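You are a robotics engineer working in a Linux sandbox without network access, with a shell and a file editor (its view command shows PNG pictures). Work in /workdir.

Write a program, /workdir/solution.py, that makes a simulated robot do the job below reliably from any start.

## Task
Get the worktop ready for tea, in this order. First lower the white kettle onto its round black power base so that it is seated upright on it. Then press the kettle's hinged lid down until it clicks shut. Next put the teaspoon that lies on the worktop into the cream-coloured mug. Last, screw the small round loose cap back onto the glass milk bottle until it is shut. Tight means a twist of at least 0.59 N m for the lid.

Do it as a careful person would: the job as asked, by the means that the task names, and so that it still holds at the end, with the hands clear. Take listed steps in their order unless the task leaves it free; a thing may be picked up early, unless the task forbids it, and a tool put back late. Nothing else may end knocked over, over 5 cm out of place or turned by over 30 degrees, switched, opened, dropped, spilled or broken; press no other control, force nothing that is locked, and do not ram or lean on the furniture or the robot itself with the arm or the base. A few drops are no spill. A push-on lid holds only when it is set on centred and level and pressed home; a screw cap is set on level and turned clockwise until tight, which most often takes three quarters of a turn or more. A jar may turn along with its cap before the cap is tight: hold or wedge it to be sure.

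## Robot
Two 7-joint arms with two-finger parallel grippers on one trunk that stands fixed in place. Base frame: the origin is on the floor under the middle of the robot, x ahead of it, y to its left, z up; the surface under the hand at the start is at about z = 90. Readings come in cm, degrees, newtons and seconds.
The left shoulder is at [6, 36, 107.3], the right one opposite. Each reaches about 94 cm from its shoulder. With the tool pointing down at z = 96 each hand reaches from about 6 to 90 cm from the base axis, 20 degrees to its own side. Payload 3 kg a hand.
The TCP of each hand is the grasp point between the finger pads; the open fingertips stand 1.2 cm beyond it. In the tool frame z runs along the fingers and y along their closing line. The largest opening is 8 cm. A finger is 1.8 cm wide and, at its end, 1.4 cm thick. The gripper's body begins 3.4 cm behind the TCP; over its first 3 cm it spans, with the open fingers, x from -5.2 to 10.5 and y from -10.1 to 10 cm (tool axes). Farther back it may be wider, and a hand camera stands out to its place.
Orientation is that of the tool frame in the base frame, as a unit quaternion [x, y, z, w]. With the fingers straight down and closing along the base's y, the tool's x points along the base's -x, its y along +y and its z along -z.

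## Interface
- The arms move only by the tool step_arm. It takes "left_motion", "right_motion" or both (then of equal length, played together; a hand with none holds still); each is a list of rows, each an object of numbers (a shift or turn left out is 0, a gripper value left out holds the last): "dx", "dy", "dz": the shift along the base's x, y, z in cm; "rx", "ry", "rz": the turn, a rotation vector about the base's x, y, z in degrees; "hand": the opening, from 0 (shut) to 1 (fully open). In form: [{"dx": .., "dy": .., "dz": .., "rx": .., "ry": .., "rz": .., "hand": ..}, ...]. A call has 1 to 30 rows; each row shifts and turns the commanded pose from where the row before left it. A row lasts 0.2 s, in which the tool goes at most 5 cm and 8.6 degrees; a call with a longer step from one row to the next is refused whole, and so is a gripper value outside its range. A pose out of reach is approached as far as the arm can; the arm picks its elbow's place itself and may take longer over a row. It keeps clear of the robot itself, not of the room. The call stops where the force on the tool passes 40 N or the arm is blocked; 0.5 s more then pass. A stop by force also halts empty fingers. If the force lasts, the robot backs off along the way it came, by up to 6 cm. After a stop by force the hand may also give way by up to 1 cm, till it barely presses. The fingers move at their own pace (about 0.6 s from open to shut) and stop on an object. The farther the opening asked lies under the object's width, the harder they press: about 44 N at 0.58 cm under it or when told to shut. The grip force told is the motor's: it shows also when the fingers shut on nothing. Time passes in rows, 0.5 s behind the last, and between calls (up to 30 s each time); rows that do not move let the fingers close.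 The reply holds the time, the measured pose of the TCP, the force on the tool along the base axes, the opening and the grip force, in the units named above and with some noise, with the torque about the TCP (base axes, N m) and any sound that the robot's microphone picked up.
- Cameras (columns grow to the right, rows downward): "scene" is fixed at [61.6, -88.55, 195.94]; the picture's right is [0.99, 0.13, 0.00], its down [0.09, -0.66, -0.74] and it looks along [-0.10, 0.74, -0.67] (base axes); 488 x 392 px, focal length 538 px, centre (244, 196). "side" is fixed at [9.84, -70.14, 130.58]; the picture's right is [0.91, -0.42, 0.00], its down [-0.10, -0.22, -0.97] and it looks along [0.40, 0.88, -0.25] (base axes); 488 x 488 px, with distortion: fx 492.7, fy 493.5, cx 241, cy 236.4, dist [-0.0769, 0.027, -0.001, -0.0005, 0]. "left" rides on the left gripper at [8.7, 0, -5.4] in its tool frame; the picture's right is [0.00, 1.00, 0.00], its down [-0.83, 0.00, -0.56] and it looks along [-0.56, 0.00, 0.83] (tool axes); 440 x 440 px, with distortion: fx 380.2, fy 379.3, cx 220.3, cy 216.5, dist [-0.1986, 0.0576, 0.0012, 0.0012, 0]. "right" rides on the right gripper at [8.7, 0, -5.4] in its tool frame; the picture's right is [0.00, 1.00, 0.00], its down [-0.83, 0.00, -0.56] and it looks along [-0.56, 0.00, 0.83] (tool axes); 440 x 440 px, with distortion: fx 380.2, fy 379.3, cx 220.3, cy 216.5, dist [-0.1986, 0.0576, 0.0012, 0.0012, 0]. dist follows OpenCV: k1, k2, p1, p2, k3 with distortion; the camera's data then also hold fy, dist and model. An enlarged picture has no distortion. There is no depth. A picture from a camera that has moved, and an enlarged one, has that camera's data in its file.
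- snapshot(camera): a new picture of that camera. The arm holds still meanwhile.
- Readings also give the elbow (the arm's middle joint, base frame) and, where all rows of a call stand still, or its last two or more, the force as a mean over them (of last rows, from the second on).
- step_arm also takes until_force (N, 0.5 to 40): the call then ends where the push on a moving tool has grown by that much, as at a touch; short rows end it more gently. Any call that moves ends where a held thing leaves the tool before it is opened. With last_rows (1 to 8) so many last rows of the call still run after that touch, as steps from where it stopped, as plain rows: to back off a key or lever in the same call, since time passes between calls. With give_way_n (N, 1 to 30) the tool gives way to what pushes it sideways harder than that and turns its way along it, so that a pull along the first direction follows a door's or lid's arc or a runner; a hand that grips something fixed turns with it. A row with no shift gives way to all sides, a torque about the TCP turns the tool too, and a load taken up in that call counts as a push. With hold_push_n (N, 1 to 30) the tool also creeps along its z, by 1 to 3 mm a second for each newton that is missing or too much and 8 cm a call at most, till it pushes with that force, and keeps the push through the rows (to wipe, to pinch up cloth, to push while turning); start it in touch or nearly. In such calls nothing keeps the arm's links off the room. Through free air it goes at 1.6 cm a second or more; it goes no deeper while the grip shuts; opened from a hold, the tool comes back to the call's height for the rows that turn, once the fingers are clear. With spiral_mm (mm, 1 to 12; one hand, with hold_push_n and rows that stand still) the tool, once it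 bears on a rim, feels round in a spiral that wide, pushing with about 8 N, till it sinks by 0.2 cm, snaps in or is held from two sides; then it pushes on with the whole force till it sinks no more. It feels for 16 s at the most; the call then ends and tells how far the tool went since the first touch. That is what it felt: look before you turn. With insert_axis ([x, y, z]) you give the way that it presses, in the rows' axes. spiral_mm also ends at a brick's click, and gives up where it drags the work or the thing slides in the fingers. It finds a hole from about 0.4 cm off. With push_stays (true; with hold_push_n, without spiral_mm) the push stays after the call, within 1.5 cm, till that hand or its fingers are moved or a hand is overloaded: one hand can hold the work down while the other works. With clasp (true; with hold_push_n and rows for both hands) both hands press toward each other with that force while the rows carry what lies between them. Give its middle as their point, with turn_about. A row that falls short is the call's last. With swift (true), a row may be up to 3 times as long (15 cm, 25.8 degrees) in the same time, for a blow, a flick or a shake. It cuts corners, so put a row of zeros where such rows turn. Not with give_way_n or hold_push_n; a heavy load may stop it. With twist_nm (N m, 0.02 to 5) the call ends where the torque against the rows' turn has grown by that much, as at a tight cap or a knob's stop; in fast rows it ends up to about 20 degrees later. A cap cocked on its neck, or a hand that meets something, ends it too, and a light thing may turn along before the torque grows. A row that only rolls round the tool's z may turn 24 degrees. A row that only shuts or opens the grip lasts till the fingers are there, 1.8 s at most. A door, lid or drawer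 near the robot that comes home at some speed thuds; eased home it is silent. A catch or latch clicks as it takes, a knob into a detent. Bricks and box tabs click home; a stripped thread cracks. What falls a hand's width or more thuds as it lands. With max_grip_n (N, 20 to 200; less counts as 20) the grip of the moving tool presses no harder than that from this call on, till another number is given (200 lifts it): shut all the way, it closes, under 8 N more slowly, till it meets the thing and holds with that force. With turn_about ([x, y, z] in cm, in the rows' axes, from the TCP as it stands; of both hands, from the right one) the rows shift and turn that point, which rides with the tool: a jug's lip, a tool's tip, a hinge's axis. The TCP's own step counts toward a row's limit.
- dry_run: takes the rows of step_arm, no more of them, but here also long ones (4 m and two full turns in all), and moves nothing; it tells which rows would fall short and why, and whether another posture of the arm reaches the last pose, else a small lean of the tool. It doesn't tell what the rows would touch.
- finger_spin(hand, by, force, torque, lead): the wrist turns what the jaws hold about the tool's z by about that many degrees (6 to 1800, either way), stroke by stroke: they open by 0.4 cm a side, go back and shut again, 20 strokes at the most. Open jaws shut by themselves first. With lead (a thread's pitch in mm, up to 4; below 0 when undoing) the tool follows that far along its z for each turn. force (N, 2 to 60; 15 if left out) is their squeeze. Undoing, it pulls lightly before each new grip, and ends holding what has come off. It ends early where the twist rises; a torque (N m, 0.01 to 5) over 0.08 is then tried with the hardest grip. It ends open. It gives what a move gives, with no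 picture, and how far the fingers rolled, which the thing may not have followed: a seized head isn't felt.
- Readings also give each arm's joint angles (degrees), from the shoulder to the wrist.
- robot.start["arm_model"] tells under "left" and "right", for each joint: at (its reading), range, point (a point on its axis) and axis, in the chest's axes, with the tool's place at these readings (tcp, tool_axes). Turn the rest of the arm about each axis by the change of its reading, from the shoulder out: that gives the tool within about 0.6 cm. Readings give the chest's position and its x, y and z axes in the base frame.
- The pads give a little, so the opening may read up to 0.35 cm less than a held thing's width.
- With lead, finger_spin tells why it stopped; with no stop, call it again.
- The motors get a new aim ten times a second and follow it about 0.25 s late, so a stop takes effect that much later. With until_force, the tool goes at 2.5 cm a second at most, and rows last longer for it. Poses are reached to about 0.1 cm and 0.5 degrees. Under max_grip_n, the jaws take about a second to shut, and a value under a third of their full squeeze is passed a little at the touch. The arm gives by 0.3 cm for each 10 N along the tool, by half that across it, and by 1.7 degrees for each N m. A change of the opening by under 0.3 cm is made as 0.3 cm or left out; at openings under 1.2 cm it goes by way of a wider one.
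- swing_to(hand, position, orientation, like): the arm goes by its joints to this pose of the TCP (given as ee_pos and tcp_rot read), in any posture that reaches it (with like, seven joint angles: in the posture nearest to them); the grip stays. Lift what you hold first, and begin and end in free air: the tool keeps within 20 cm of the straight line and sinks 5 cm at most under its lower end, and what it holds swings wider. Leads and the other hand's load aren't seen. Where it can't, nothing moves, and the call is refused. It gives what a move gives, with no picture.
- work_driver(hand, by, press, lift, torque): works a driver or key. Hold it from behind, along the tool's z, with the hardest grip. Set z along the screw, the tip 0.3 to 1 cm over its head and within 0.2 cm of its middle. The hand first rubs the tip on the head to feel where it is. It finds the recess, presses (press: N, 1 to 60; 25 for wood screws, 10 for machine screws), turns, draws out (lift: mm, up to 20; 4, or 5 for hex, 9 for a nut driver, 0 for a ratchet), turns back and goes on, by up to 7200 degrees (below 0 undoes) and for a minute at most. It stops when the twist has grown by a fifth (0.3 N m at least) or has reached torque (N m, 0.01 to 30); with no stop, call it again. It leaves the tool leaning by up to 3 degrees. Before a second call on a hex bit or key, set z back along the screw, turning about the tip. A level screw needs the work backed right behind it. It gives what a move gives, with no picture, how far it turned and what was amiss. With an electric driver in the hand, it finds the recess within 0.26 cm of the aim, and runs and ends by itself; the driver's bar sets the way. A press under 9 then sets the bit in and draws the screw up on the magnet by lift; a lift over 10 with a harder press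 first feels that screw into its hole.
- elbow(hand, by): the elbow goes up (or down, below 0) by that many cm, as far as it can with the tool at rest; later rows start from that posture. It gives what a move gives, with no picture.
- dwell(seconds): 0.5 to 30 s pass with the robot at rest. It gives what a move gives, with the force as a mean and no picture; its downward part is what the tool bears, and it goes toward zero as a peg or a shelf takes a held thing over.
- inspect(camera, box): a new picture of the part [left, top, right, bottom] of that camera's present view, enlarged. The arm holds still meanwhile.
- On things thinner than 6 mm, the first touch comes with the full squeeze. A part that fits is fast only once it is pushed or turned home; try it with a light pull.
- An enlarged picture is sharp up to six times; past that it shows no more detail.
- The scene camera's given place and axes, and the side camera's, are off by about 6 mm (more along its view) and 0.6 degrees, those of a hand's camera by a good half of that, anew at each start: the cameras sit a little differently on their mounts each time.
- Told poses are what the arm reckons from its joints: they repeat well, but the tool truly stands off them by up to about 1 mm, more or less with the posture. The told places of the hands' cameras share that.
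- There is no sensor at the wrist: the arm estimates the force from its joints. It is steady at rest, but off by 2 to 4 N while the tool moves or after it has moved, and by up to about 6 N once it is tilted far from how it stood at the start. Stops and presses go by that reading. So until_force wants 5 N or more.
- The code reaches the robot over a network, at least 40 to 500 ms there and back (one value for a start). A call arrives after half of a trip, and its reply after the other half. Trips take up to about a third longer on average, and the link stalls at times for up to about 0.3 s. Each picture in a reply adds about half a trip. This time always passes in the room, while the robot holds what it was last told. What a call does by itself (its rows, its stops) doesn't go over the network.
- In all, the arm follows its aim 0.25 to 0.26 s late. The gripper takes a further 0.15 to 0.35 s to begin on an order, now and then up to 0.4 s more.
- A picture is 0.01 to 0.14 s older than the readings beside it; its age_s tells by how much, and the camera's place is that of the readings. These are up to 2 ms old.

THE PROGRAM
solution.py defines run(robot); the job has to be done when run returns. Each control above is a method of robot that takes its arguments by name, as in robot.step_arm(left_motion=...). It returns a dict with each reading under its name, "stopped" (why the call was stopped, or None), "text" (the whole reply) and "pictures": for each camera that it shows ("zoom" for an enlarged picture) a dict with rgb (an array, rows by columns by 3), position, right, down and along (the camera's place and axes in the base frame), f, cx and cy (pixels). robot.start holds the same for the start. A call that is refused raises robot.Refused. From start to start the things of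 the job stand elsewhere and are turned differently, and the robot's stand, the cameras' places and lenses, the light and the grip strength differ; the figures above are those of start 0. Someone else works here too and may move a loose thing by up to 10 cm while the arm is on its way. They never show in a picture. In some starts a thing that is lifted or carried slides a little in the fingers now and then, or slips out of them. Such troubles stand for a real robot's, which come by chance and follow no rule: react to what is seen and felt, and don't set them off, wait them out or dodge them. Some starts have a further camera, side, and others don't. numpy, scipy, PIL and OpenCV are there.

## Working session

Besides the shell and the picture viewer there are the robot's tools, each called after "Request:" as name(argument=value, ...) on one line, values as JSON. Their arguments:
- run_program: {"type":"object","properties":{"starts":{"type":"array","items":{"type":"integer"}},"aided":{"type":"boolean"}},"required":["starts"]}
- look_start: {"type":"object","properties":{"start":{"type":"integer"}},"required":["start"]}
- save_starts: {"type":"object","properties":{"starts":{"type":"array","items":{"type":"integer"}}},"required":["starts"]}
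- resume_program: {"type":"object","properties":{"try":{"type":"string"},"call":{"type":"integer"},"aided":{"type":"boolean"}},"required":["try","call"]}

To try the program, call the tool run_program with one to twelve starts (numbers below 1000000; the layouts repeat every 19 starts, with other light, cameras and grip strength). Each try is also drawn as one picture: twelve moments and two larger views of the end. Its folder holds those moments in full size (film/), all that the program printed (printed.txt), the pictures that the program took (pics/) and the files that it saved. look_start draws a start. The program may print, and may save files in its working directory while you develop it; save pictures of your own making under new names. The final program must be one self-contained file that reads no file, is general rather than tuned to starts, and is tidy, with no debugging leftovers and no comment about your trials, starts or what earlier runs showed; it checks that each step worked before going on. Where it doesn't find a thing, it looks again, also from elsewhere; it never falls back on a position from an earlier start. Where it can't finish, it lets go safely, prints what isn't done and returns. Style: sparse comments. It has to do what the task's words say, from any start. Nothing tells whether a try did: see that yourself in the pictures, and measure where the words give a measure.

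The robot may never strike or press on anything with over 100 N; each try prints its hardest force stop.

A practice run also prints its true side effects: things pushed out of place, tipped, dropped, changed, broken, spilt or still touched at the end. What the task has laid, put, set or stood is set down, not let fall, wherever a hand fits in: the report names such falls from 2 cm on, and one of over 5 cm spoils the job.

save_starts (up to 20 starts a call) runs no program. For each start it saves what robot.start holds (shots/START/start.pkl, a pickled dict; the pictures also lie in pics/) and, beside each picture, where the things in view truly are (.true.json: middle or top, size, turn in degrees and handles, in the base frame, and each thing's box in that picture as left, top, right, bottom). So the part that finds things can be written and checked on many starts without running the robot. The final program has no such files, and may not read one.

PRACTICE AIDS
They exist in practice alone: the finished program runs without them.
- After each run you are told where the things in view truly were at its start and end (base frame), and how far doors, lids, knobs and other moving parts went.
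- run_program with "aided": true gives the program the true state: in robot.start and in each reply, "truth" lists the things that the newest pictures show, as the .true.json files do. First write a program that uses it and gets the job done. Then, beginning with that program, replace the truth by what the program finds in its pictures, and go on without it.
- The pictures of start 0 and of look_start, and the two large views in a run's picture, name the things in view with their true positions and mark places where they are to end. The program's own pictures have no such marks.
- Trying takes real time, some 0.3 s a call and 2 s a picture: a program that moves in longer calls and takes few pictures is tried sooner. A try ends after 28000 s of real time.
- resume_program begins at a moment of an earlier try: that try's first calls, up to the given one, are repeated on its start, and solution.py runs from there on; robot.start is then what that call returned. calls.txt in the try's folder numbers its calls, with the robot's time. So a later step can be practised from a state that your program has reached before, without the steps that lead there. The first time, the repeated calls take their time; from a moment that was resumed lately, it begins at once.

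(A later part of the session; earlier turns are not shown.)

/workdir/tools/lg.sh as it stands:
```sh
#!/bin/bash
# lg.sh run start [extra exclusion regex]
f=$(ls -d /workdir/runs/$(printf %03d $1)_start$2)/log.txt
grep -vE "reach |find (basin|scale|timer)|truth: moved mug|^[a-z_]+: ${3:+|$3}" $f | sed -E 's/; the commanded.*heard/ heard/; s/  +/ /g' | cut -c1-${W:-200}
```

```bash
cd /workdir; W=260 tools/lg.sh 26 13 "find (spoon|bottle|cap|mug)" | head -60; echo; W=300 tools/lg.sh 26 18 "find (spoon|bottle|cap|mug)" | head -60
```

```text
[ 4.2 #4 p2] room [114.82 56.3 90. ] -0.3580986219567646
[ 4.2 #4 p2] ===== seat_kettle
[ 26.9 #19 p7] find kettle 0.59 err [ 0.57 -0.16 0. ] yaw -0.9 tilt 0
[ 26.9 #19 p7] find base 0.52 err [ 0.7 -0.33 0. ] yaw -0.0 tilt None
[ 40.4 #21 p7] surveyed; room [115.22 56. 90. ] -0.1193662073189215 None
[ 45.4 #24 p8] find base 0.66 err [-0.18 -0.23 0. ] yaw -0.0 tilt 0
[ 50.8 #27 p9] find kettle 0.58 err [-0.11 -0.34 0. ] yaw -0.8 tilt 0
[ 50.8 #27 p9] carry kettle left from [50.83 43.6 90. ] yaw [-63. -74.] to [92.42 44.37 91.7 ] lift 1.3 3.7 open 4.6
[ 67.0 #32 p10] confirm kettle 0.67 err [-0.08 -0.35 0. ] yaw -1.4 tilt 0
[ 72.4 #35 p11] confirm kettle 0.51 err [-0.09 -0.33 0. ] yaw -0.8 tilt 0
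[ 78.3 #37 p11] grip left 2.65 37.5 [ 54.96 35.59 107.92]
[103.6 #48 p11] set_down left 2.26 [0.7, -3.3, -3.6] [-0.56, -0.14, 0.41] 2.63
[106.3 #49 p11] step_arm stopped: stopped in row 9 (left hand): the force on the tool changed by as much as was asked heard: None
[111.4 #51 p11] legs 11:7.7/2.59/4 14:0.7/2.65/5 13:1.3/2.63/5 13:2.1/2.61/5 12:0.3/2.61/5 22:6.5/2.61/4 37:7.1/2.61/4 39:3.7/2.59/6 44:-6.2/2.65/16 52:7.9/2.65/15
[116.3 #53 p11] truth: kettle lid 81.8 -> -0.0
[116.3 #53 p11] swing_to stopped: heard: click
[117.8 #55 p12] find kettle 0.11 err [ -7.3 6.02 -28.8 ] yaw -133.0 tilt 77 XXX
[123.0 #58 p13] find kettle 0.09 err [ -6.54 7.96 -31.9 ] yaw -119.8 tilt 73 XXX
[128.7 #61 p14] find kettle 0.06 err [ 6.51 0.95 -45.3 ] yaw -154.0 tilt 85 XXX
[128.7 #61 p14] TROUBLE the kettle is no longer where it was
[128.7 #61 p14] ===== seat_kettle
[133.5 #62 p14] swing_to stopped: stopped (left hand): the held thing left the tool heard: thud
[133.5 #62 p14] TROUBLE the left arm left its way: stopped (left hand): the held thing left the tool; the commanded pose is now the measured one
[133.5 #62 p14] ===== seat_kettle
[171.7 #80 p19] surveyed; room [114.18 56.05 90. ] -0.0716197243913529 None
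[175.3 #83 p20] find kettle 0.01 err [18.89 3.64 5.3 ] yaw -16.2 tilt 92 XXX
[179.7 #86 p21] find kettle 0.00 at None
[184.8 #89 p22] find kettle 0.00 at None
[184.8 #89 p22] TROUBLE the kettle is no longer where it was
[184.8 #89 p22] ===== seat_kettle
[275.1 #138 p37] surveyed; room [115.88 55.8 90. ] -0.8355634512324508 None
[278.8 #141 p38] find kettle 0.01 err [19.57 0.98 5.3 ] yaw -152.6 tilt 92 XXX
[283.5 #144 p39] find kettle 0.01 err [19.22 1.72 5.3 ] yaw -15.5 tilt 92 XXX
[288.1 #147 p40] find kettle 0.02 err [19.13 1.37 5.3 ] yaw -12.5 tilt 92 XXX
[288.1 #147 p40] TROUBLE the kettle is no longer where it was
[288.1 #147 p40] ===== seat_kettle
[380.2 #195 p55] surveyed; room [115.23 56.56 90. ] -0.40584510488433323 None
[384.1 #198 p56] find kettle 0.01 err [20.37 5.42 5.3 ] yaw 165.4 tilt 92 XXX
[388.5 #201 p57] find kettle 0.01 err [21.43 5.22 5.3 ] yaw 163.5 tilt 92 XXX
[394.4 #204 p58] find kettle 0.00 err [21.76 4.72 5.3 ] yaw 166.0 tilt 92 XXX
[394.4 #204 p58] TROUBLE the kettle is no longer where it was
[394.4 #204 p58] ===== seat_kettle
[484.4 #252 p73] surveyed; room [114.63 56.72 90. ] -0.11936620731892163 None
[488.0 #255 p74] find kettle 0.00 at None
[492.0 #258 p75] find kettle 0.00 at None
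[497.1 #261 p76] find kettle 0.00 at None
[497.1 #261 p76] TROUBLE the kettle is no longer where it was
[497.1 #261 p76] ===== seat_kettle
[587.2 #310 p91] surveyed; room [114.73 56.47 90. ] -0.11936620731892165 None
[591.7 #313 p92] find kettle 0.00 at None
[596.2 #316 p93] find kettle 0.00 at None
[602.4 #319 p94] find kettle 0.00 err [13.01 2.34 5.3 ] yaw 133.6 tilt 92 XXX
[602.4 #319 p94] TROUBLE the kettle is no longer where it was
[602.4 #319 p94] ===== seat_kettle
[692.2 #367 p109] surveyed; room [114.68 56.57 90. ] -0.07161972439135306 None
[699.2 #371 p110] find kettle 0.03 err [17.07 -2.33 5.3 ] yaw 171.7 tilt 92 XXX
[704.4 #374 p111] find kettle 0.01 err [31.36 7.48 5.3 ] yaw -18.8 tilt 92 XXX
[710.4 #377 p112] find kettle 0.00 err [30.34 8.78 5.3 ] yaw -19.4 tilt 92 XXX
[710.4 #377 p112] TROUBLE the kettle is no longer where it was
[710.4 #377 p112] ===== return_bottle

[ 3.5 #4 p2] room [110.74 62.55 90. ] 0.6445775195221761
[ 3.5 #4 p2] ===== seat_kettle
[ 23.2 #20 p7] find kettle 0.64 err [-0.2 0.41 0. ] yaw 1.7 tilt 0
[ 23.2 #20 p7] find base 0.60 err [0.47 0.11 0. ] yaw -0.0 tilt None
[ 37.4 #22 p7] surveyed; room [109.63 61.99 90. ] 0.35809862195676445 None
[ 43.6 #26 p8] find base 0.64 err [-0. 0.03 0. ] yaw -0.0 tilt 0
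[ 48.9 #29 p9] find kettle 0.60 err [-0.05 0.43 0. ] yaw 0.2 tilt 0
[ 48.9 #29 p9] carry kettle left from [49.65 38.83 90. ] yaw [ -90. -107.] to [95.4 52.13 91.7 ] lift 7.8 7.8 open 4.6
[ 69.2 #36 p10] confirm kettle 0.77 err [-0.07 0.4 0. ] yaw 1.0 tilt 0
[ 74.0 #39 p11] confirm kettle 0.69 err [0. 0.33 0. ] yaw 0.6 tilt 0
[ 79.6 #41 p11] grip left 2.49 48.2 [ 49.8 29.73 107.94]
[111.8 #54 p11] set_down left 0.57 [1.4, 0.7, -2.4] [-0.29, -0.38, 0.28] 2.45
[116.6 #56 p11] set_down left 0.60 [2.1, 0.3, -2.6] [-0.5, -0.43, 0.2] 2.45
[121.5 #58 p11] set_down left 0.59 [1.8, 0.6, -2.9] [-0.33, -0.05, 0.19] 2.45
[126.2 #60 p11] set_down left 0.57 [2.6, -0.2, -1.5] [-0.54, -0.11, 0.11] 2.45
[131.0 #62 p11] set_down left 0.61 [2.4, -0.3, -2.0] [-0.44, -0.4, 0.07] 2.45
[135.9 #64 p11] set_down left 0.62 [1.4, -0.2, -4.8] [-0.38, -0.48, 0.39] 2.45
[140.6 #66 p11] set_down left 0.60 [1.8, 0.3, -3.2] [-0.43, -0.47, 0.15] 2.45
[160.7 #70 p11] set_down left 0.12 [0.4, 0.0, -6.2] [-0.49, -0.48, 0.49] 2.45
[166.2 #72 p11] legs 79:12.5/2.49/1 78:10.8/2.49/0 78:8.1/2.49/1 78:9.9/2.49/0 77:11.1/2.47/2 79:9.1/2.47/2 78:10.6/2.45/3 77:10.3/2.45/2 80:10.4/2.45/3 77:11.0/2.45/2 79:9.7/2.45/2
[166.2 #72 p11] TROUBLE the base's recess is not to be felt
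[166.2 #72 p11] ===== seat_kettle
[193.3 #90 p16] find kettle 0.65 err [-0.06 -0.02 0. ] yaw -0.0 tilt 0
[193.3 #90 p16] find base 0.66 err [-0.17 -0.18 0. ] yaw -0.0 tilt None
[208.5 #93 p16] surveyed; room [109.43 61.49 90. ] -0.11936620731892163 None
[214.0 #97 p17] find base 0.62 err [0.26 0.05 0. ] yaw -0.0 tilt 0
[218.8 #100 p18] find kettle 0.48 err [0.04 0.16 0. ] yaw 0.7 tilt 0
[218.8 #100 p18] carry kettle left from [48.67 38.75 90. ] yaw [ -84. -105.] to [96.16 51.15 91.7 ] lift 11.0 11.0 open 4.6
[236.3 #108 p19] confirm kettle 0.61 err [0.09 0.12 0. ] yaw -0.7 tilt 0
[240.9 #111 p20] confirm kettle 0.55 err [0.07 0.12 0. ] yaw -1.2 tilt 0
[246.1 #113 p20] grip left 2.55 48.0 [ 49.33 29.75 107.98]
[248.9 #114 p20] truth: kettle lid 81.8 -> -0.0
[248.9 #114 p20] step_arm stopped: heard: click
[277.7 #126 p20] set_down left 10.21 [1.0, 0.0, -9.7] [-0.01, 0.25, 0.31] 0.19
[284.0 #127 p20] step_arm stopped: stopped in row 26 (left hand): the force on the tool changed by as much as was asked heard: None
[289.0 #129 p20] legs 110:11.8/2.49/42 110:11.9/2.47/42 110:9.9/2.47/42 110:9.9/2.47/42 111:9.2/2.47/42 110:9.8/2.47/42 110:9.1/2.47/42 111:9.4/2.45/42 116:-1.1/2.45/46
[289.0 #129 p20] TROUBLE the left hand did not get where it should: None
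[289.0 #129 p20] ===== seat_kettle
[295.3 #131 p20] swing_to stopped: heard: thud
[312.4 #145 p25] find kettle 0.03 err [ 34.75 -49.9 4.7 ] yaw -173.9 tilt 96 XXX
[312.4 #145 p25] find base 0.55 err [-0.14 -0.2 0. ] yaw -0.0 tilt None
[341.3 #160 p30] find kettle 0.10 err [-11.94 7.05 4.7 ] yaw 49.7 tilt 96 XXX
[365.2 #175 p35] find kettle 0.06 err [-11.92 6.82 4.7 ] yaw 48.5 tilt 96 XXX
[380.2 #178 p35] surveyed; room [109.63 61.44 90. ] -0.11936620731892163 None
[386.0 #182 p36] find base 0.49 err [0.21 0.3 0. ] yaw -0.0 tilt 0
[392.0 #186 p37] find kettle 0.22 err [ -4.62 -13.51 4.7 ] yaw 18.9 tilt 96 XXX
[396.6 #189 p38] find kettle 0.11 err [-4.33 -0.4 4.7 ] yaw 17.2 tilt 96 XXX
[401.2 #192 p39] find kettle 0.08 err [-4.37 -0.23 4.7 ] yaw 18.3 tilt 96 XXX
[401.2 #192 p39] TROUBLE the kettle is no longer where it was
[401.2 #192 p39] ===== seat_kettle
[428.7 #209 p44] find kettle 0.04 err [37.45 2.96 4.7 ] yaw -166.5 tilt 96 XXX
[428.7 #209 p44] find base 0.55 err [-0.21 -0.02 0. ] yaw -0.0 tilt None
[457.7 #224 p49] find kettle 0.07 err [4.38 2.08 4.7 ] yaw -20.7 tilt 96 XXX
[483.5 #239 p54] find kettle 0.02 err [ 2.86 -2.73 4.7 ] yaw 49.3 tilt 96 XXX
[500.9 #243 p54] surveyed; room [109.28 61.69 90. ] 0.07161972439135278 None
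[507.6 #248 p55] find base 0.56 err [-0.03 0.31 0. ] yaw -0.0 tilt 0
[512.9 #251 p56] find kettle 0.10 err [-6.43 -0.21 4.7 ] yaw -61.1 tilt 96 XXX
[517.9 #254 p57] find kettle 0.08 err [-6.51 -0.17 4.7 ] yaw -63.2 tilt 96 XXX
[523.0 #257 p58] find kettle 0.04 err [-3.5 -0.23 4.7 ] yaw -49.2 tilt 96 XXX
[523.0 #257 p58] TROUBLE the kettle is no longer where it was
```

View /workdir/runs/026_start13/film.png

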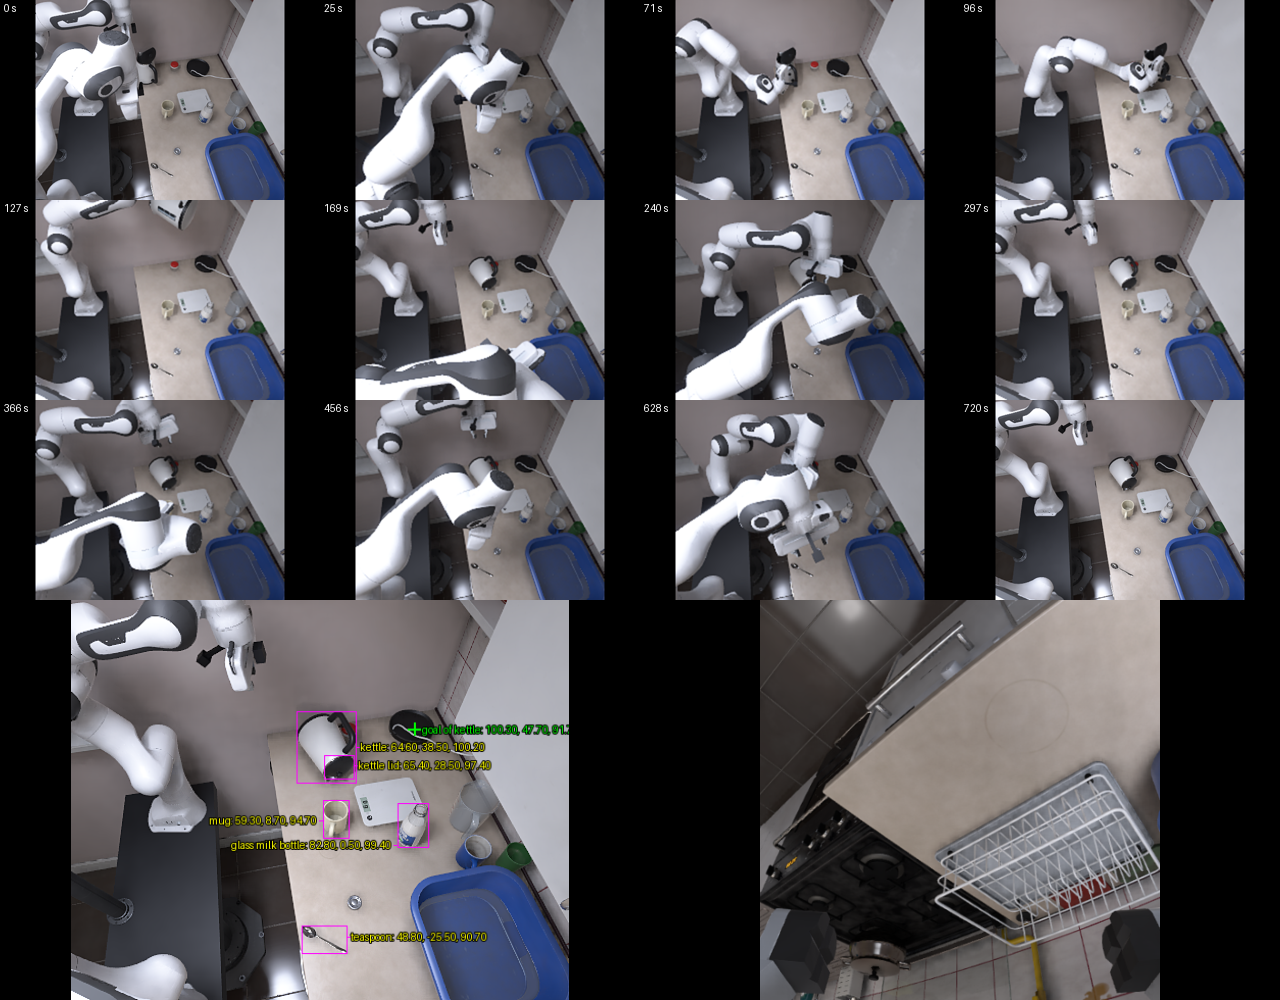

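```bash
cd /workdir; for s in 11 12 14 15 16 17; do echo "#### $s"; W=230 tools/lg.sh 26 $s "find |surveyed|confirm (kettle|bottle|cap|spoon) 0.[3-9]|truth: " | grep -v "^\[.*grip left 0.0\|=====" | head -48; done
```

```text
#### 11
[ 3.3 #4 p2] room [113.49 56.86 90. ] 0.4243660633902358
[ 37.8 #25 p8] carry kettle left from [53.57 34.11 90. ] yaw [114. -93.] to [52.79 32.19 90. ] lift 1.3 1.3 open 4.0
[ 72.6 #36 p10] grip left 0.3 49.5 [ 58.79 36.35 107.92]
[ 95.9 #47 p10] set_down left -0.03 [-0.1, 0.1, -6.1] [0.27, 0.48, 0.22] 0.3
[100.4 #49 p10] legs 14:9.9/0.30/1 12:7.0/0.30/0 13:8.6/0.30/0 13:8.7/0.30/0 13:7.8/0.30/0 13:7.9/0.30/0 12:8.2/0.30/1 13:8.9/0.30/0 13:7.2/0.30/1 13:8.6/0.30/0
[103.5 #52 p11] carry kettle left from [52.34 32.92 90. ] yaw [ -91. -103.] to [98.06 47.36 91.7 ] lift 1.3 3.7 open 4.6
[126.9 #63 p13] grip left 2.55 49.8 [ 52.23 23.47 107.9 ]
[151.8 #75 p13] set_down left -0.17 [-0.4, 2.0, 2.2] [-0.71, 0.06, -0.12] 2.55
[157.1 #77 p13] legs 13:6.4/2.55/2 13:5.7/2.55/0 14:4.7/2.55/0 12:4.8/2.55/1 13:5.0/2.55/1 14:5.3/2.55/1 34:6.6/2.55/1 37:2.7/2.55/1 37:5.7/2.55/1 37:4.8/2.55/1 37:5.4/2.55/1
[171.9 #84 p14] step_arm stopped: heard: click
[177.3 #88 p15] lid marked 1.00
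[186.7 #92 p15] step_arm stopped: stopped in row 17 (left hand): the force on the tool changed by as much as was asked heard: None
[259.6 #129 p23] set_down right -0.07 [2.8, 0.2, 1.4] [0.14, 0.17, -0.34] 3.05
[262.2 #131 p23] grip right 0.7 48.8 [50.61 -6.44 91.61]
[273.1 #137 p24] spoon_in_hand 0.37 rolled False pitch 4 shift [0. 0. 0.] centre [ 61.99 13.1 109.14] ([62.1, 13.3, 109.0], 71)
[279.7 #140 p25] spoon_in_hand 0.02 rolled False pitch 72 shift [-0.2 0. 0. ] centre [ 63.52 17.96 100.36] ([62.3, 14.1, 98.3], 71)
[282.6 #141 p25] set_down right 0.36 [-1.0, -1.8, -3.3] [0.32, -0.2, -0.13] 0.7
[295.8 #149 p26] spoon_in_mug 0.84
[340.8 #178 p33] carry bottle right from [82.18 -8.78 90. ] yaw [0. 0.] to [48.53 2.63 90. ] lift 1.3 1.3 open 7.0
[376.9 #189 p35] grip right 4.3 48.5 [ 82.34 -8.84 106.04]
[394.4 #198 p35] set_down right 0.48 [1.9, 1.3, -4.0] [0.09, -0.12, -0.23] 4.05
[398.6 #200 p35] legs 12:5.3/4.05/1 13:7.0/4.05/1 13:6.4/4.05/1 13:7.0/4.05/1 13:7.4/4.05/1 12:6.8/4.05/1 14:7.1/4.05/1 12:5.8/4.05/1
[414.5 #210 p37] grip right 7.08 48.9 [47.79 2.92 97.21]
[429.6 #217 p38] set_down left -0.19 [0.3, -0.9, 3.3] [0.16, 0.19, 0.27] 6.45
[432.2 #219 p38] grip left 4.2 49.1 [ 60.3 -16.99 91.25]
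[442.8 #225 p40] cap_is_held [0.47 0.47 0.34 0.31 0.21 0.17 0.05 0.1 0.03] err [-0.03 -0.03 0.04] yaw 0.0 tilt 0
[449.0 #227 p40] set_down left -0.14 [0.3, -0.6, 4.7] [0.17, 0.15, 0.36] 4.2
[488.3 #249 p40] grip left 4.22 48.5 [ 48.33 2.62 109.03]
[490.9 #251 p40] screwed 0.92 sweep 260 [ 48.33 2.64 109.02]
[490.9 #251 p40] twists 28 27 23 24 32 26 39 21 42 22 24 30 45 40 31 26 83 82 98 119
[490.9 #251 p40] sides 3 2 1 3 3 4 3 4 4 4 4 4 5 4 3 4 5 3 2 2
[492.4 #252 p40] let go [0.01, -0.08, 0.31] [-0.9, -0.1, 1.0]
[544.9 #282 p46] carry bottle right from [48.07 2.8 90. ] yaw [0. 0.] to [82.44 -9.22 90. ] lift 1.3 1.3 open 7.0
[564.0 #293 p48] grip right 4.3 48.9 [ 48.33 2.65 106.03]
[583.1 #303 p48] set_down right 0.03 [4.3, 1.2, -2.6] [-0.03, 0.07, -0.22] 4.3
[587.8 #305 p48] legs 13:6.8/4.30/0 12:6.9/4.30/0 12:6.8/4.30/0 14:6.1/4.30/0 12:6.6/4.30/0 13:4.6/4.30/0 13:6.6/4.30/0 13:6.6/4.30/0 13:6.9/4.30/0
All done.
[595.0 #310 p49] end; cpu 78
#### 12
[ 2.9 #4 p2] room [114.22 61.65 90. ] -0.0026761414789408114
[ 42.0 #28 p9] carry kettle left from [55.85 28.38 90. ] yaw [ 77. -73.] to [60.77 37.62 90. ] lift 1.3 1.3 open 4.0
[ 80.6 #39 p11] grip left 0.39 41.2 [ 61.32 26.6 107.98]
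[ 98.0 #48 p11] set_down left 0.14 [-0.5, -0.4, -8.0] [0.11, 0.5, 0.16] 0.42
[102.0 #50 p11] legs 12:9.0/0.42/1 14:8.8/0.42/0 13:8.5/0.42/1 13:8.3/0.42/2 13:9.4/0.42/1 13:10.7/0.42/2 13:9.2/0.42/1 13:9.3/0.42/2
[105.1 #53 p12] carry kettle left from [60.25 38.09 90. ] yaw [-69. -93.] to [95.94 41.12 91.7 ] lift 1.3 3.7 open 4.6
[128.6 #64 p14] grip left 2.49 40.7 [ 63.51 29.58 107.9 ]
[147.7 #74 p14] set_down left -0.05 [-1.9, 0.0, -2.5] [-0.58, -0.18, 0.1] 2.49
[152.8 #76 p14] legs 13:7.4/2.49/0 13:7.0/2.49/0 13:7.4/2.49/0 26:9.0/2.49/0 37:8.1/2.49/0 37:7.8/2.49/0 37:7.5/2.49/0 38:9.5/2.49/0 36:7.6/2.49/0
[168.4 #85 p15] step_arm stopped: heard: click
[172.8 #89 p16] lid marked 0.97
[178.9 #91 p16] step_arm stopped: stopped in row 17 (left hand): the force on the tool changed by as much as was asked heard: None
[249.9 #128 p24] set_down right -0.07 [-1.0, -0.6, 1.6] [-0.09, -0.12, 0.1] 3.0
[252.2 #130 p24] grip right 0.69 41.1 [58.75 -5.21 91.63]
[262.8 #136 p25] spoon_in_hand 0.31 rolled False pitch 2 shift [0. 0. 0.] centre [ 72.93 4.61 109.19] ([73.1, 4.6, 109.3], 71)
[268.9 #139 p26] spoon_in_hand -0.02 rolled False pitch 0 shift [0.4 0. 0. ] centre [73.31 4.35 98.83] ([73.4, 4.4, 98.5], 71)
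[271.5 #140 p26] set_down right 0.10 [-1.5, -0.6, 0.8] [0.14, -0.39, 0.12] 0.69
[284.7 #147 p27] spoon_in_mug 0.32
[287.0 #150 p28] spoon_in_mug 0.38
[289.4 #153 p29] spoon_in_mug 0.48
[327.7 #180 p36] carry bottle left from [79.2 -4.58 90. ] yaw [0. 0.] to [49.83 10.34 90. ] lift 1.3 1.3 open 7.0
[356.5 #189 p38] grip left 4.38 40.9 [ 78.97 -4.89 106.02]
[374.1 #199 p38] set_down left -0.04 [-2.9, 0.2, -3.5] [-0.17, 0.16, 0.25] 4.38
[378.5 #201 p38] legs 12:8.6/4.38/0 13:7.4/4.38/0 14:8.8/4.38/0 12:9.5/4.38/0 14:7.2/4.38/0 13:7.4/4.38/0 13:7.7/4.38/0 13:9.5/4.38/0 13:6.8/4.38/0
[390.7 #210 p40] grip left 7.11 41.1 [49.23 10.21 96.7 ]
[394.7 #212 p40] TROUBLE there is no way to turn the cap
[455.7 #251 p49] grip left 7.11 40.9 [49.14 10.29 96.88]
[471.2 #258 p50] set_down right -0.08 [-3.2, -0.4, 2.8] [0.13, 0.09, 0.11] 6.48
[473.6 #260 p50] grip right 4.26 41.0 [ 60.14 -11.91 91.35]
[484.1 #268 p52] cap_is_held [0.39 0.52 0.4 0.35 0.25 0.22 0.17 0.12 0.04] err [-0.1 0.04 0.01] yaw 0.0 tilt 0
[489.5 #270 p52] set_down right -0.17 [-1.5, 0.1, 1.8] [0.12, -0.17, 0.13] 4.26
[525.5 #292 p52] grip right 4.26 40.7 [ 49.54 10.53 109. ]
[531.5 #297 p52] screwed 0.89 sweep 260 [ 49.47 10.51 109. ]
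[531.5 #297 p52] twists -3 16 12 -3 -12 14 13 -3 9 16 3 11 19 -9 -4 2 62 51 47 69 67 86 94
[531.5 #297 p52] sides 2 2 4 4 4 5 4 4 3 4 4 2 5 3 2 4 2 1 2 0 2 2 2
[533.0 #298 p52] let go [-0.05, -0.1, -0.06] [-1.3, 0.9, -0.4]
[577.8 #328 p58] carry bottle left from [49.41 10.62 90. ] yaw [0. 0.] to [79.59 -3.08 90. ] lift 1.3 1.3 open 7.0
[592.2 #337 p60] grip left 4.29 40.8 [ 49.76 10.54 106.04]
[609.8 #347 p60] set_down left 0.05 [-1.0, -1.7, -1.4] [-0.19, 0.01, 0.33] 4.29
[614.2 #349 p60] legs 12:8.3/4.29/0 13:7.3/4.29/0 13:8.2/4.29/0 13:6.9/4.29/0 13:8.4/4.29/0 12:9.0/4.29/0 14:7.2/4.29/0 13:8.9/4.29/0 13:7.1/4.29/0
All done.
[623.3 #354 p61] end; cpu 94
#### 14
[ 3.2 #4 p2] room [109.34 61.29 90. ] -0.6445775195221762
[ 42.2 #28 p9] carry kettle left from [45.48 46.6 90. ] yaw [ 70. -46.] to [46.6 47.3 90. ] lift 1.3 1.3 open 4.0
[ 70.1 #38 p11] grip left 0.29 37.3 [ 50.94 44.41 107.87]
[ 84.8 #45 p11] set_down left 0.00 [3.1, 2.4, -4.9] [-0.31, 0.79, -0.04] 0.29
[ 89.1 #47 p11] legs 13:6.9/0.29/0 13:7.1/0.29/0 12:7.5/0.29/0 12:6.9/0.29/0 14:6.8/0.29/0 13:6.7/0.29/0
[ 92.3 #50 p12] carry kettle left from [46.41 47.17 90. ] yaw [-47. -88.] to [93.8 45.12 91.7 ] lift 1.3 3.7 open 4.6
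[116.2 #61 p14] grip left 2.53 37.3 [ 52.5 40.58 107.88]
[141.2 #73 p14] set_down left -0.11 [1.9, 1.9, 2.7] [-0.59, 0.56, -0.11] 2.53
[146.3 #75 p14] legs 13:3.8/2.53/1 13:2.8/2.53/1 13:4.6/2.53/0 13:5.3/2.53/0 13:2.6/2.53/0 13:4.1/2.53/0 24:4.0/2.53/0 36:3.5/2.53/0 37:2.6/2.53/1 37:1.8/2.53/0 37:2.8/2.53/0
[163.2 #84 p15] step_arm stopped: heard: click
[168.5 #88 p16] lid marked 0.95
[174.7 #90 p16] step_arm stopped: stopped in row 17 (left hand): the force on the tool changed by as much as was asked heard: None
[227.0 #120 p23] carry spoon right from [57.7 -2.34 90. ] yaw [-153. -178.] to [ 47.37 -39.06 90. ] lift 1.3 3.7 open 4.0
[244.7 #130 p25] grip right 0.21 37.0 [57.99 -2.22 91.59]
[263.2 #140 p25] set_down right -0.03 [-1.2, -0.1, 0.3] [0.1, -0.1, -0.04] 0.2
[267.7 #142 p25] legs 13:3.0/0.21/87 20:0.6/0.21/87 38:-0.4/0.21/88 37:1.4/0.21/87 37:2.1/0.21/87 13:-0.6/0.21/87 13:0.9/0.21/87 13:1.9/0.21/88 13:2.0/0.21/87
[288.0 #152 p27] set_down right -0.02 [-3.8, -0.4, 0.4] [0.02, -0.31, 0.18] 3.0
[290.5 #154 p27] grip right 0.0 29.1 [ 50.13 -37.32 91.59]
[297.2 #156 p27] TROUBLE the right hand does not hold the spoon
[353.6 #188 p35] set_down right -0.05 [-0.4, -1.1, 2.4] [0.15, 0.07, 0.11] 3.0
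[356.3 #190 p35] grip right 0.69 37.0 [ 50.99 -43.57 91.44]
[371.4 #197 p36] spoon_in_hand 0.34 rolled False pitch 0 shift [0. 0. 0.] centre [ 55.9 9. 109.33] ([55.9, 8.9, 109.2], 77)
[377.8 #200 p37] spoon_in_hand -0.02 rolled False pitch 6 shift [-0.2 0. 0. ] centre [55.84 8.57 98.68] ([55.9, 8.9, 98.8], 77)
[380.7 #201 p37] set_down right 0.16 [-2.4, -1.5, -1.1] [0.64, 0.14, -0.34] 0.69
[397.3 #211 p38] spoon_in_mug 0.70
[438.6 #239 p45] carry bottle right from [74.05 0.62 90. ] yaw [0. 0.] to [48.05 -0.87 90. ] lift 1.3 1.3 open 7.0
[478.5 #249 p47] grip right 4.41 37.3 [ 74.07 0.63 106.03]
[492.8 #257 p47] set_down right -0.01 [-3.6, -2.2, -5.5] [0.48, -0.03, -0.33] 4.4
[497.7 #259 p47] legs 13:9.1/4.41/0 12:7.1/4.41/0 13:9.0/4.41/0 13:10.7/4.41/0 13:7.8/4.41/0 13:9.1/4.41/0 13:10.1/4.41/0
[517.4 #271 p49] grip left 7.1 36.9 [47.6 -0.97 96.38]
[532.3 #278 p50] set_down right -0.09 [-1.7, -0.8, -0.1] [0.04, -0.04, 0.02] 6.51
[534.8 #280 p50] grip right 4.24 37.1 [ 55.08 -12.03 91.36]
[546.2 #287 p52] cap_is_held [ 0.5 0.47 0.28 0.19 0.21 0.2 0.1 0.06 -0.01] err [-0.07 -0.09 0.01] yaw 0.0 tilt 0
[552.1 #289 p52] set_down right -0.17 [-1.8, -2.2, 0.6] [0.14, -0.17, 0.08] 4.24
[590.0 #311 p52] grip right 4.24 37.5 [ 47.97 -0.95 109. ]
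[600.0 #319 p52] screwed 1.00 sweep 260 [ 47.8 -0.89 109.01]
[600.0 #319 p52] twists 8 8 7 12 6 5 12 6 7 4 12 5 8 16 5 3 47 67 72 77 88 87 60 58 65 107
[600.0 #319 p52] sides 5 3 4 2 3 3 3 1 4 4 4 4 3 4 2 2 1 0 1 2 2 1 1 4 3 6
[601.7 #320 p52] let go [-0.05, 0.02, -0.06] [-0.5, 0.4, 0.5]
[652.4 #350 p58] carry bottle right from [48.08 -0.92 90. ] yaw [0. 0.] to [74.19 0.8 90. ] lift 1.3 1.3 open 7.0
[670.0 #360 p60] grip right 4.35 37.2 [ 48.23 -0.83 105.99]
[684.7 #368 p60] set_down right 0.04 [-1.7, -0.4, -5.3] [0.49, -0.05, -0.35] 4.35
[689.3 #370 p60] legs 12:10.5/4.35/0 14:9.5/4.35/0 12:8.8/4.35/0 13:10.9/4.35/0 13:8.1/4.35/0 13:9.5/4.35/0 13:6.0/4.35/0
All done.
[698.5 #376 p61] end; cpu 91
#### 15
[ 3.0 #4 p2] room [ 43.79 124.79 90. ] 45.1432394487827
[ 47.0 #31 p9] carry kettle left from [10.55 70.05 90. ] yaw [ 19. -35.] to [ 46.7 103.64 91.7 ] lift 1.3 3.7 open 4.6
[ 70.8 #41 p11] grip left 2.5 43.8 [ 19.02 72.93 107.97]
[ 95.8 #53 p11] set_down left -0.19 [-1.6, -0.6, 1.5] [-0.87, -0.55, 0.39] 2.5
[101.0 #55 p11] legs 14:8.7/2.50/0 13:6.3/2.50/0 13:6.7/2.50/1 12:7.9/2.50/0 13:5.4/2.50/0 13:6.6/2.50/0 25:6.6/2.50/0 37:6.0/2.50/1 37:5.8/2.50/0 38:5.0/2.50/0 37:4.3/2.50/0
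[114.7 #61 p12] step_arm stopped: heard: click
[121.4 #67 p13] lid marked 1.00
[128.2 #69 p13] step_arm stopped: stopped in row 16 (left hand): the force on the tool changed by as much as was asked heard: None
[185.1 #104 p22] confirm spoon 0.16 FAILED; expected err [ 20.01 -33.11 0. ] yaw 89.8 tilt 0 XXX
[185.1 #104 p22] TROUBLE the spoon is no longer where it was
[241.3 #136 p30] set_down left -0.08 [0.1, 1.1, -0.2] [-0.14, 0.05, 0.16] 3.01
[244.0 #138 p30] grip left 0.7 44.4 [48.07 36. 91.6 ]
[256.0 #144 p31] spoon_in_hand 0.52 rolled False pitch 4 shift [0.4 0. 0. ] centre [ 39.93 49.44 109.83] ([39.9, 49.1, 109.7], 80)
[262.5 #147 p32] spoon_in_hand -0.01 rolled False pitch 0 shift [0. 0. 0.] centre [40.22 48.85 98.81] ([40.3, 48.5, 98.7], 80)
[265.1 #148 p32] set_down left 0.36 [-0.8, 0.8, 1.7] [-0.02, -0.07, 0.04] 0.7
[272.6 #153 p33] spoon_in_mug 0.63
[311.1 #179 p40] carry bottle left from [62.88 50.69 90. ] yaw [0. 0.] to [65.48 13.48 90. ] lift 1.3 1.3 open 7.0
[348.5 #188 p42] grip left 4.26 43.9 [ 63.2 50.55 106.05]
[365.1 #197 p42] set_down left -0.02 [-1.1, -0.6, -1.9] [-0.28, -0.13, 0.51] 4.26
[369.1 #199 p42] legs 12:5.9/4.26/0 13:5.2/4.26/0 13:5.8/4.26/0 13:3.9/4.26/0 14:4.4/4.26/0 12:4.5/4.26/0 14:6.2/4.26/0 13:6.4/4.26/0
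[388.1 #210 p44] grip right 7.04 44.1 [65.43 12.9 96.23]
[400.6 #216 p45] set_down left -0.10 [-0.4, -0.1, -0.3] [-0.07, 0.04, 0.17] 6.46
[403.1 #218 p45] grip left 4.26 43.8 [58.03 34.05 91.33]
[414.3 #225 p47] cap_is_held [0.53 0.49 0.26 0.27 0.29 0.17 0.07 0.06 0.05] err [ 0.16 -0.02 -0. ] yaw 0.0 tilt 0
[419.4 #227 p47] set_down left 0.36 [0.7, -0.1, -0.6] [-0.05, 0.0, 0.02] 4.26
[423.9 #230 p47] grip left 4.26 43.6 [ 65.54 13.52 109.77]
[460.9 #252 p47] grip left 4.26 43.4 [ 65.53 13.53 109.2 ]
[467.0 #257 p47] screwed 0.90 sweep 260 [ 65.56 13.5 109.19]
[467.0 #257 p47] twists 13 0 4 -4 6 8 18 -7 16 -1 10 2 -3 18 18 10 62 72 73 70 70 75 95
[467.0 #257 p47] sides 1 2 3 2 1 1 1 1 2 1 2 1 2 1 1 3 2 0 1 1 1 1 1
[468.6 #258 p47] let go [-0.34, -0.14, 0.0] [-1.0, 1.2, -0.8]
[506.8 #284 p53] carry bottle left from [65.85 13.43 90. ] yaw [0. 0.] to [63.17 50.59 90. ] lift 1.3 1.3 open 7.0
[523.5 #294 p55] grip left 4.38 44.2 [ 65.62 13.59 105.95]
[541.9 #304 p55] set_down left -0.01 [-0.2, -0.1, -2.8] [0.03, -0.12, -0.03] 4.38
[545.9 #306 p55] legs 13:8.1/4.38/0 13:7.4/4.38/0 13:7.4/4.38/0 13:6.9/4.38/0 13:6.9/4.38/0 13:8.2/4.38/0 12:7.4/4.38/0 13:8.4/4.38/0 13:6.9/4.38/0
All done.
[564.6 #320 p57] end; cpu 79
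#### 16
[ 2.7 #4 p2] room [105.46 56.86 90. ] 0.005352282957881642
[ 35.2 #27 p9] carry kettle left from [42.08 34.94 90. ] yaw [ 43. -86.] to [83.75 36.51 91.7 ] lift 1.3 3.7 open 4.6
[ 53.7 #36 p11] grip left 2.55 43.3 [ 48.73 41.14 107.89]
[ 74.1 #47 p11] set_down left -0.03 [2.4, 0.0, 1.3] [-0.61, 0.46, -0.06] 2.55
[ 78.4 #49 p11] legs 13:7.3/2.55/1 13:3.3/2.55/1 14:3.9/2.55/1 32:4.7/2.55/1 37:5.5/2.55/1 36:3.6/2.55/1 37:4.5/2.55/1 38:4.5/2.55/1 38:4.2/2.55/1 37:4.8/2.55/1
[ 91.7 #56 p12] step_arm stopped: heard: click
[ 96.5 #60 p13] lid marked 1.00
[103.2 #62 p13] step_arm stopped: stopped in row 17 (left hand): the force on the tool changed by as much as was asked heard: None
[165.9 #99 p21] set_down left -0.05 [2.1, -2.1, 2.2] [0.23, 0.2, 0.09] 3.0
[168.2 #101 p21] grip left 0.69 43.0 [ 38.82 -10.47 91.64]
[170.9 #102 p21] step_arm stopped: stopped in row 5 (left hand): the held thing left the tool heard: None
[175.4 #104 p21] TROUBLE the spoon does not come free
[238.4 #140 p29] set_down left -0.04 [0.0, -0.4, 2.0] [0.05, -0.02, 0.11] 3.0
[241.1 #142 p29] grip left 0.78 43.0 [ 36.47 -10.79 91.66]
[248.1 #144 p29] swing_to stopped: stopped (left hand): the held thing left the tool heard: None
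[250.4 #146 p29] TROUBLE the left arm left its way: stopped (left hand): the held thing left the tool; the commanded pose is now the measured one
[316.9 #194 p43] TROUBLE the spoon is no longer where it was
[396.2 #250 p60] spoon_in_mug 0.06
[399.6 #253 p61] spoon_in_mug 0.05
[402.8 #256 p62] spoon_in_mug 0.05
[402.8 #256 p62] TROUBLE the spoon is not in the mug
[452.7 #289 p71] TROUBLE the spoon is no longer where it was
[530.1 #344 p88] spoon_in_mug 0.09
[532.5 #347 p89] spoon_in_mug 0.06
[534.7 #350 p90] spoon_in_mug 0.07
[534.7 #350 p90] TROUBLE the spoon is not in the mug
[612.2 #404 p107] spoon_in_mug 0.08
[614.8 #407 p108] spoon_in_mug 0.06
[618.1 #410 p109] spoon_in_mug 0.09
[618.1 #410 p109] TROUBLE the spoon is not in the mug
[693.0 #464 p126] spoon_in_mug 0.09
[695.4 #467 p127] spoon_in_mug 0.09
[697.9 #470 p128] spoon_in_mug 0.08
[697.9 #470 p128] TROUBLE the spoon is not in the mug
Not done: put the teaspoon into the mug; screw the cap onto the bottle
[700.4 #471 p128] end; cpu 158
#### 17
[ 4.0 #4 p2] room [103.27 57.08 90. ] 0.42704220486917654
[ 49.0 #27 p9] carry kettle left from [40.29 37.24 90. ] yaw [ -5. -88.] to [94.79 41.91 91.7 ] lift 1.3 3.7 open 4.6
[ 74.2 #37 p11] grip left 2.64 40.5 [ 49.43 36.06 107.9 ]
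[104.1 #50 p11] set_down left 0.03 [-3.1, 2.4, 1.4] [0.12, 0.28, -0.28] 2.57
[110.0 #52 p11] legs 12:6.2/2.57/4 15:5.3/2.57/2 12:6.3/2.57/2 13:7.0/2.57/3 13:5.8/2.57/3 13:5.4/2.57/2 23:6.3/2.57/3 37:6.2/2.57/3 37:5.0/2.57/3 37:7.0/2.57/3 37:7.5/2.57/3 38:6.5/2.57/3
[132.1 #63 p12] step_arm stopped: heard: click
[141.4 #69 p13] lid marked 0.99
[154.2 #73 p13] step_arm stopped: stopped in row 17 (left hand): the force on the tool changed by as much as was asked heard: None
[232.9 #109 p21] set_down left -0.02 [-0.3, 0.8, 1.2] [-0.1, 0.01, 0.15] 3.01
[236.3 #111 p21] grip left 0.43 41.2 [ 42.41 -10.03 91.67]
[249.0 #117 p22] spoon_in_hand 0.24 rolled False pitch 54 shift [-1. 0. 0.] centre [ 42.22 1.39 109.81] ([43.9, 3.0, 113.3], 73)
[256.0 #122 p23] spoon_in_hand 0.20 rolled False pitch 4 shift [0.4 0. 0. ] centre [ 45.01 4.76 109.92] ([44.5, 4.6, 113.6], 28)
[261.0 #126 p24] spoon_in_hand 0.25 rolled False pitch 4 shift [-1.4 0. 0. ] centre [ 45.2 4.79 108.13] ([44.6, 4.7, 113.1], 24)
[266.1 #130 p25] spoon_in_hand 0.14 rolled False pitch 2 shift [0.2 0. 0. ] centre [ 44.93 4.77 109.62] ([44.0, 4.7, 114.3], 19)
[281.2 #134 p25] step_arm stopped: stopped in row 20 (left hand): the force on the tool changed by as much as was asked heard: None
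[288.6 #136 p25] TROUBLE the spoon does not sit well in the fingers
[368.6 #172 p33] set_down left 0.01 [0.3, 2.4, 1.2] [-0.29, 0.0, 0.2] 3.01
[371.9 #174 p33] grip left 0.68 40.8 [ 39.4 -13.38 91.64]
[385.7 #181 p34] spoon_in_hand 0.38 rolled False pitch 4 shift [0.2 0. 0. ] centre [ 44.74 4.66 109.4 ] ([44.6, 4.5, 109.3], 72)
[393.5 #184 p35] spoon_in_hand -0.04 rolled False pitch 2 shift [-0.2 0. 0. ] centre [44.38 4.36 98.25] ([44.0, 4.1, 98.3], 72)
[396.8 #185 p35] set_down left 0.40 [1.1, -0.4, 2.4] [0.14, -0.36, -0.23] 0.68
[405.4 #190 p36] spoon_in_mug 0.35
[409.5 #193 p37] spoon_in_mug 0.15
[413.2 #196 p38] spoon_in_mug 0.30
[413.2 #196 p38] TROUBLE the spoon is not in the mug
[515.2 #250 p55] spoon_in_mug 0.46
[563.5 #276 p62] carry bottle right from [69.45 -4.29 90. ] yaw [0. 0.] to [39.41 -5.78 90. ] lift 1.3 1.3 open 7.0
[600.5 #287 p64] grip right 4.34 40.6 [ 69.93 -4.62 106.03]
[618.0 #295 p64] set_down right 0.01 [0.4, 1.3, -8.4] [-0.12, 0.12, -0.04] 4.34
[622.9 #297 p64] legs 13:8.4/4.34/0 12:8.2/4.34/0 14:8.0/4.34/0 13:7.4/4.34/0 13:8.4/4.34/0 13:8.5/4.34/0 13:8.5/4.34/0
[649.0 #311 p66] grip left 7.01 40.8 [39.18 -5.81 97.16]
[667.5 #318 p67] set_down right -0.14 [1.5, 1.5, 0.7] [-0.23, 0.03, 0.07] 6.54
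[670.6 #320 p67] grip right 4.28 41.1 [ 50.18 -17.06 91.32]
[684.0 #327 p69] cap_is_held [0.38 0.25 0.15 0.25 0.27 0.16 0.03 0.08 0.11] err [ 0.04 -0.05 0.01] yaw 0.0 tilt 0
[690.4 #329 p69] set_down right 0.35 [1.3, 0.7, 1.9] [0.02, 0.13, 0.12] 4.28
[695.7 #332 p69] grip right 4.28 41.3 [ 39.71 -5.49 109.74]
[741.2 #354 p69] grip right 4.25 41.0 [ 39.52 -5.71 109.27]
[786.2 #376 p69] grip right 4.25 40.4 [ 39.32 -5.77 108.62]
[792.5 #380 p69] screwed 0.91 sweep 260 [ 39.22 -5.8 108.63]
[792.5 #380 p69] twists 5 8 7 18 17 3 29 16 8 7 12 21 15 12 5 2 12 5 16 0 11 0 -1 10 14 4 9 6 12 19 16 4 11 4 59 68 75 77 77 103
[792.5 #380 p69] sides 1 2 4 2 4 5 3 4 2 4 3 4 4 4 3 5 3 5 1 1 1 1 2 3 5 2 3 3 2 4 4 4 3 4 2 2 2 2 2 2
[794.6 #381 p69] let go [-0.13, 0.09, 0.06] [1.2, 1.1, 0.8]
[858.5 #412 p75] carry bottle right from [39.08 -6.12 90. ] yaw [0. 0.] to [70.37 -3.84 90. ] lift 1.3 1.3 open 7.0
[882.5 #423 p77] grip right 4.34 40.7 [ 39.47 -5.69 106.02]
[902.1 #432 p77] set_down right -0.03 [-1.8, 1.9, -4.3] [-0.12, -0.15, -0.08] 4.31
[906.9 #434 p77] legs 12:10.4/4.34/0 13:9.4/4.34/0 13:9.4/4.34/0 12:9.3/4.34/0 13:10.1/4.34/0 13:6.8/4.34/0 13:10.2/4.34/0 13:8.8/4.34/0
All done.
[924.2 #445 p80] end; cpu 102
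```

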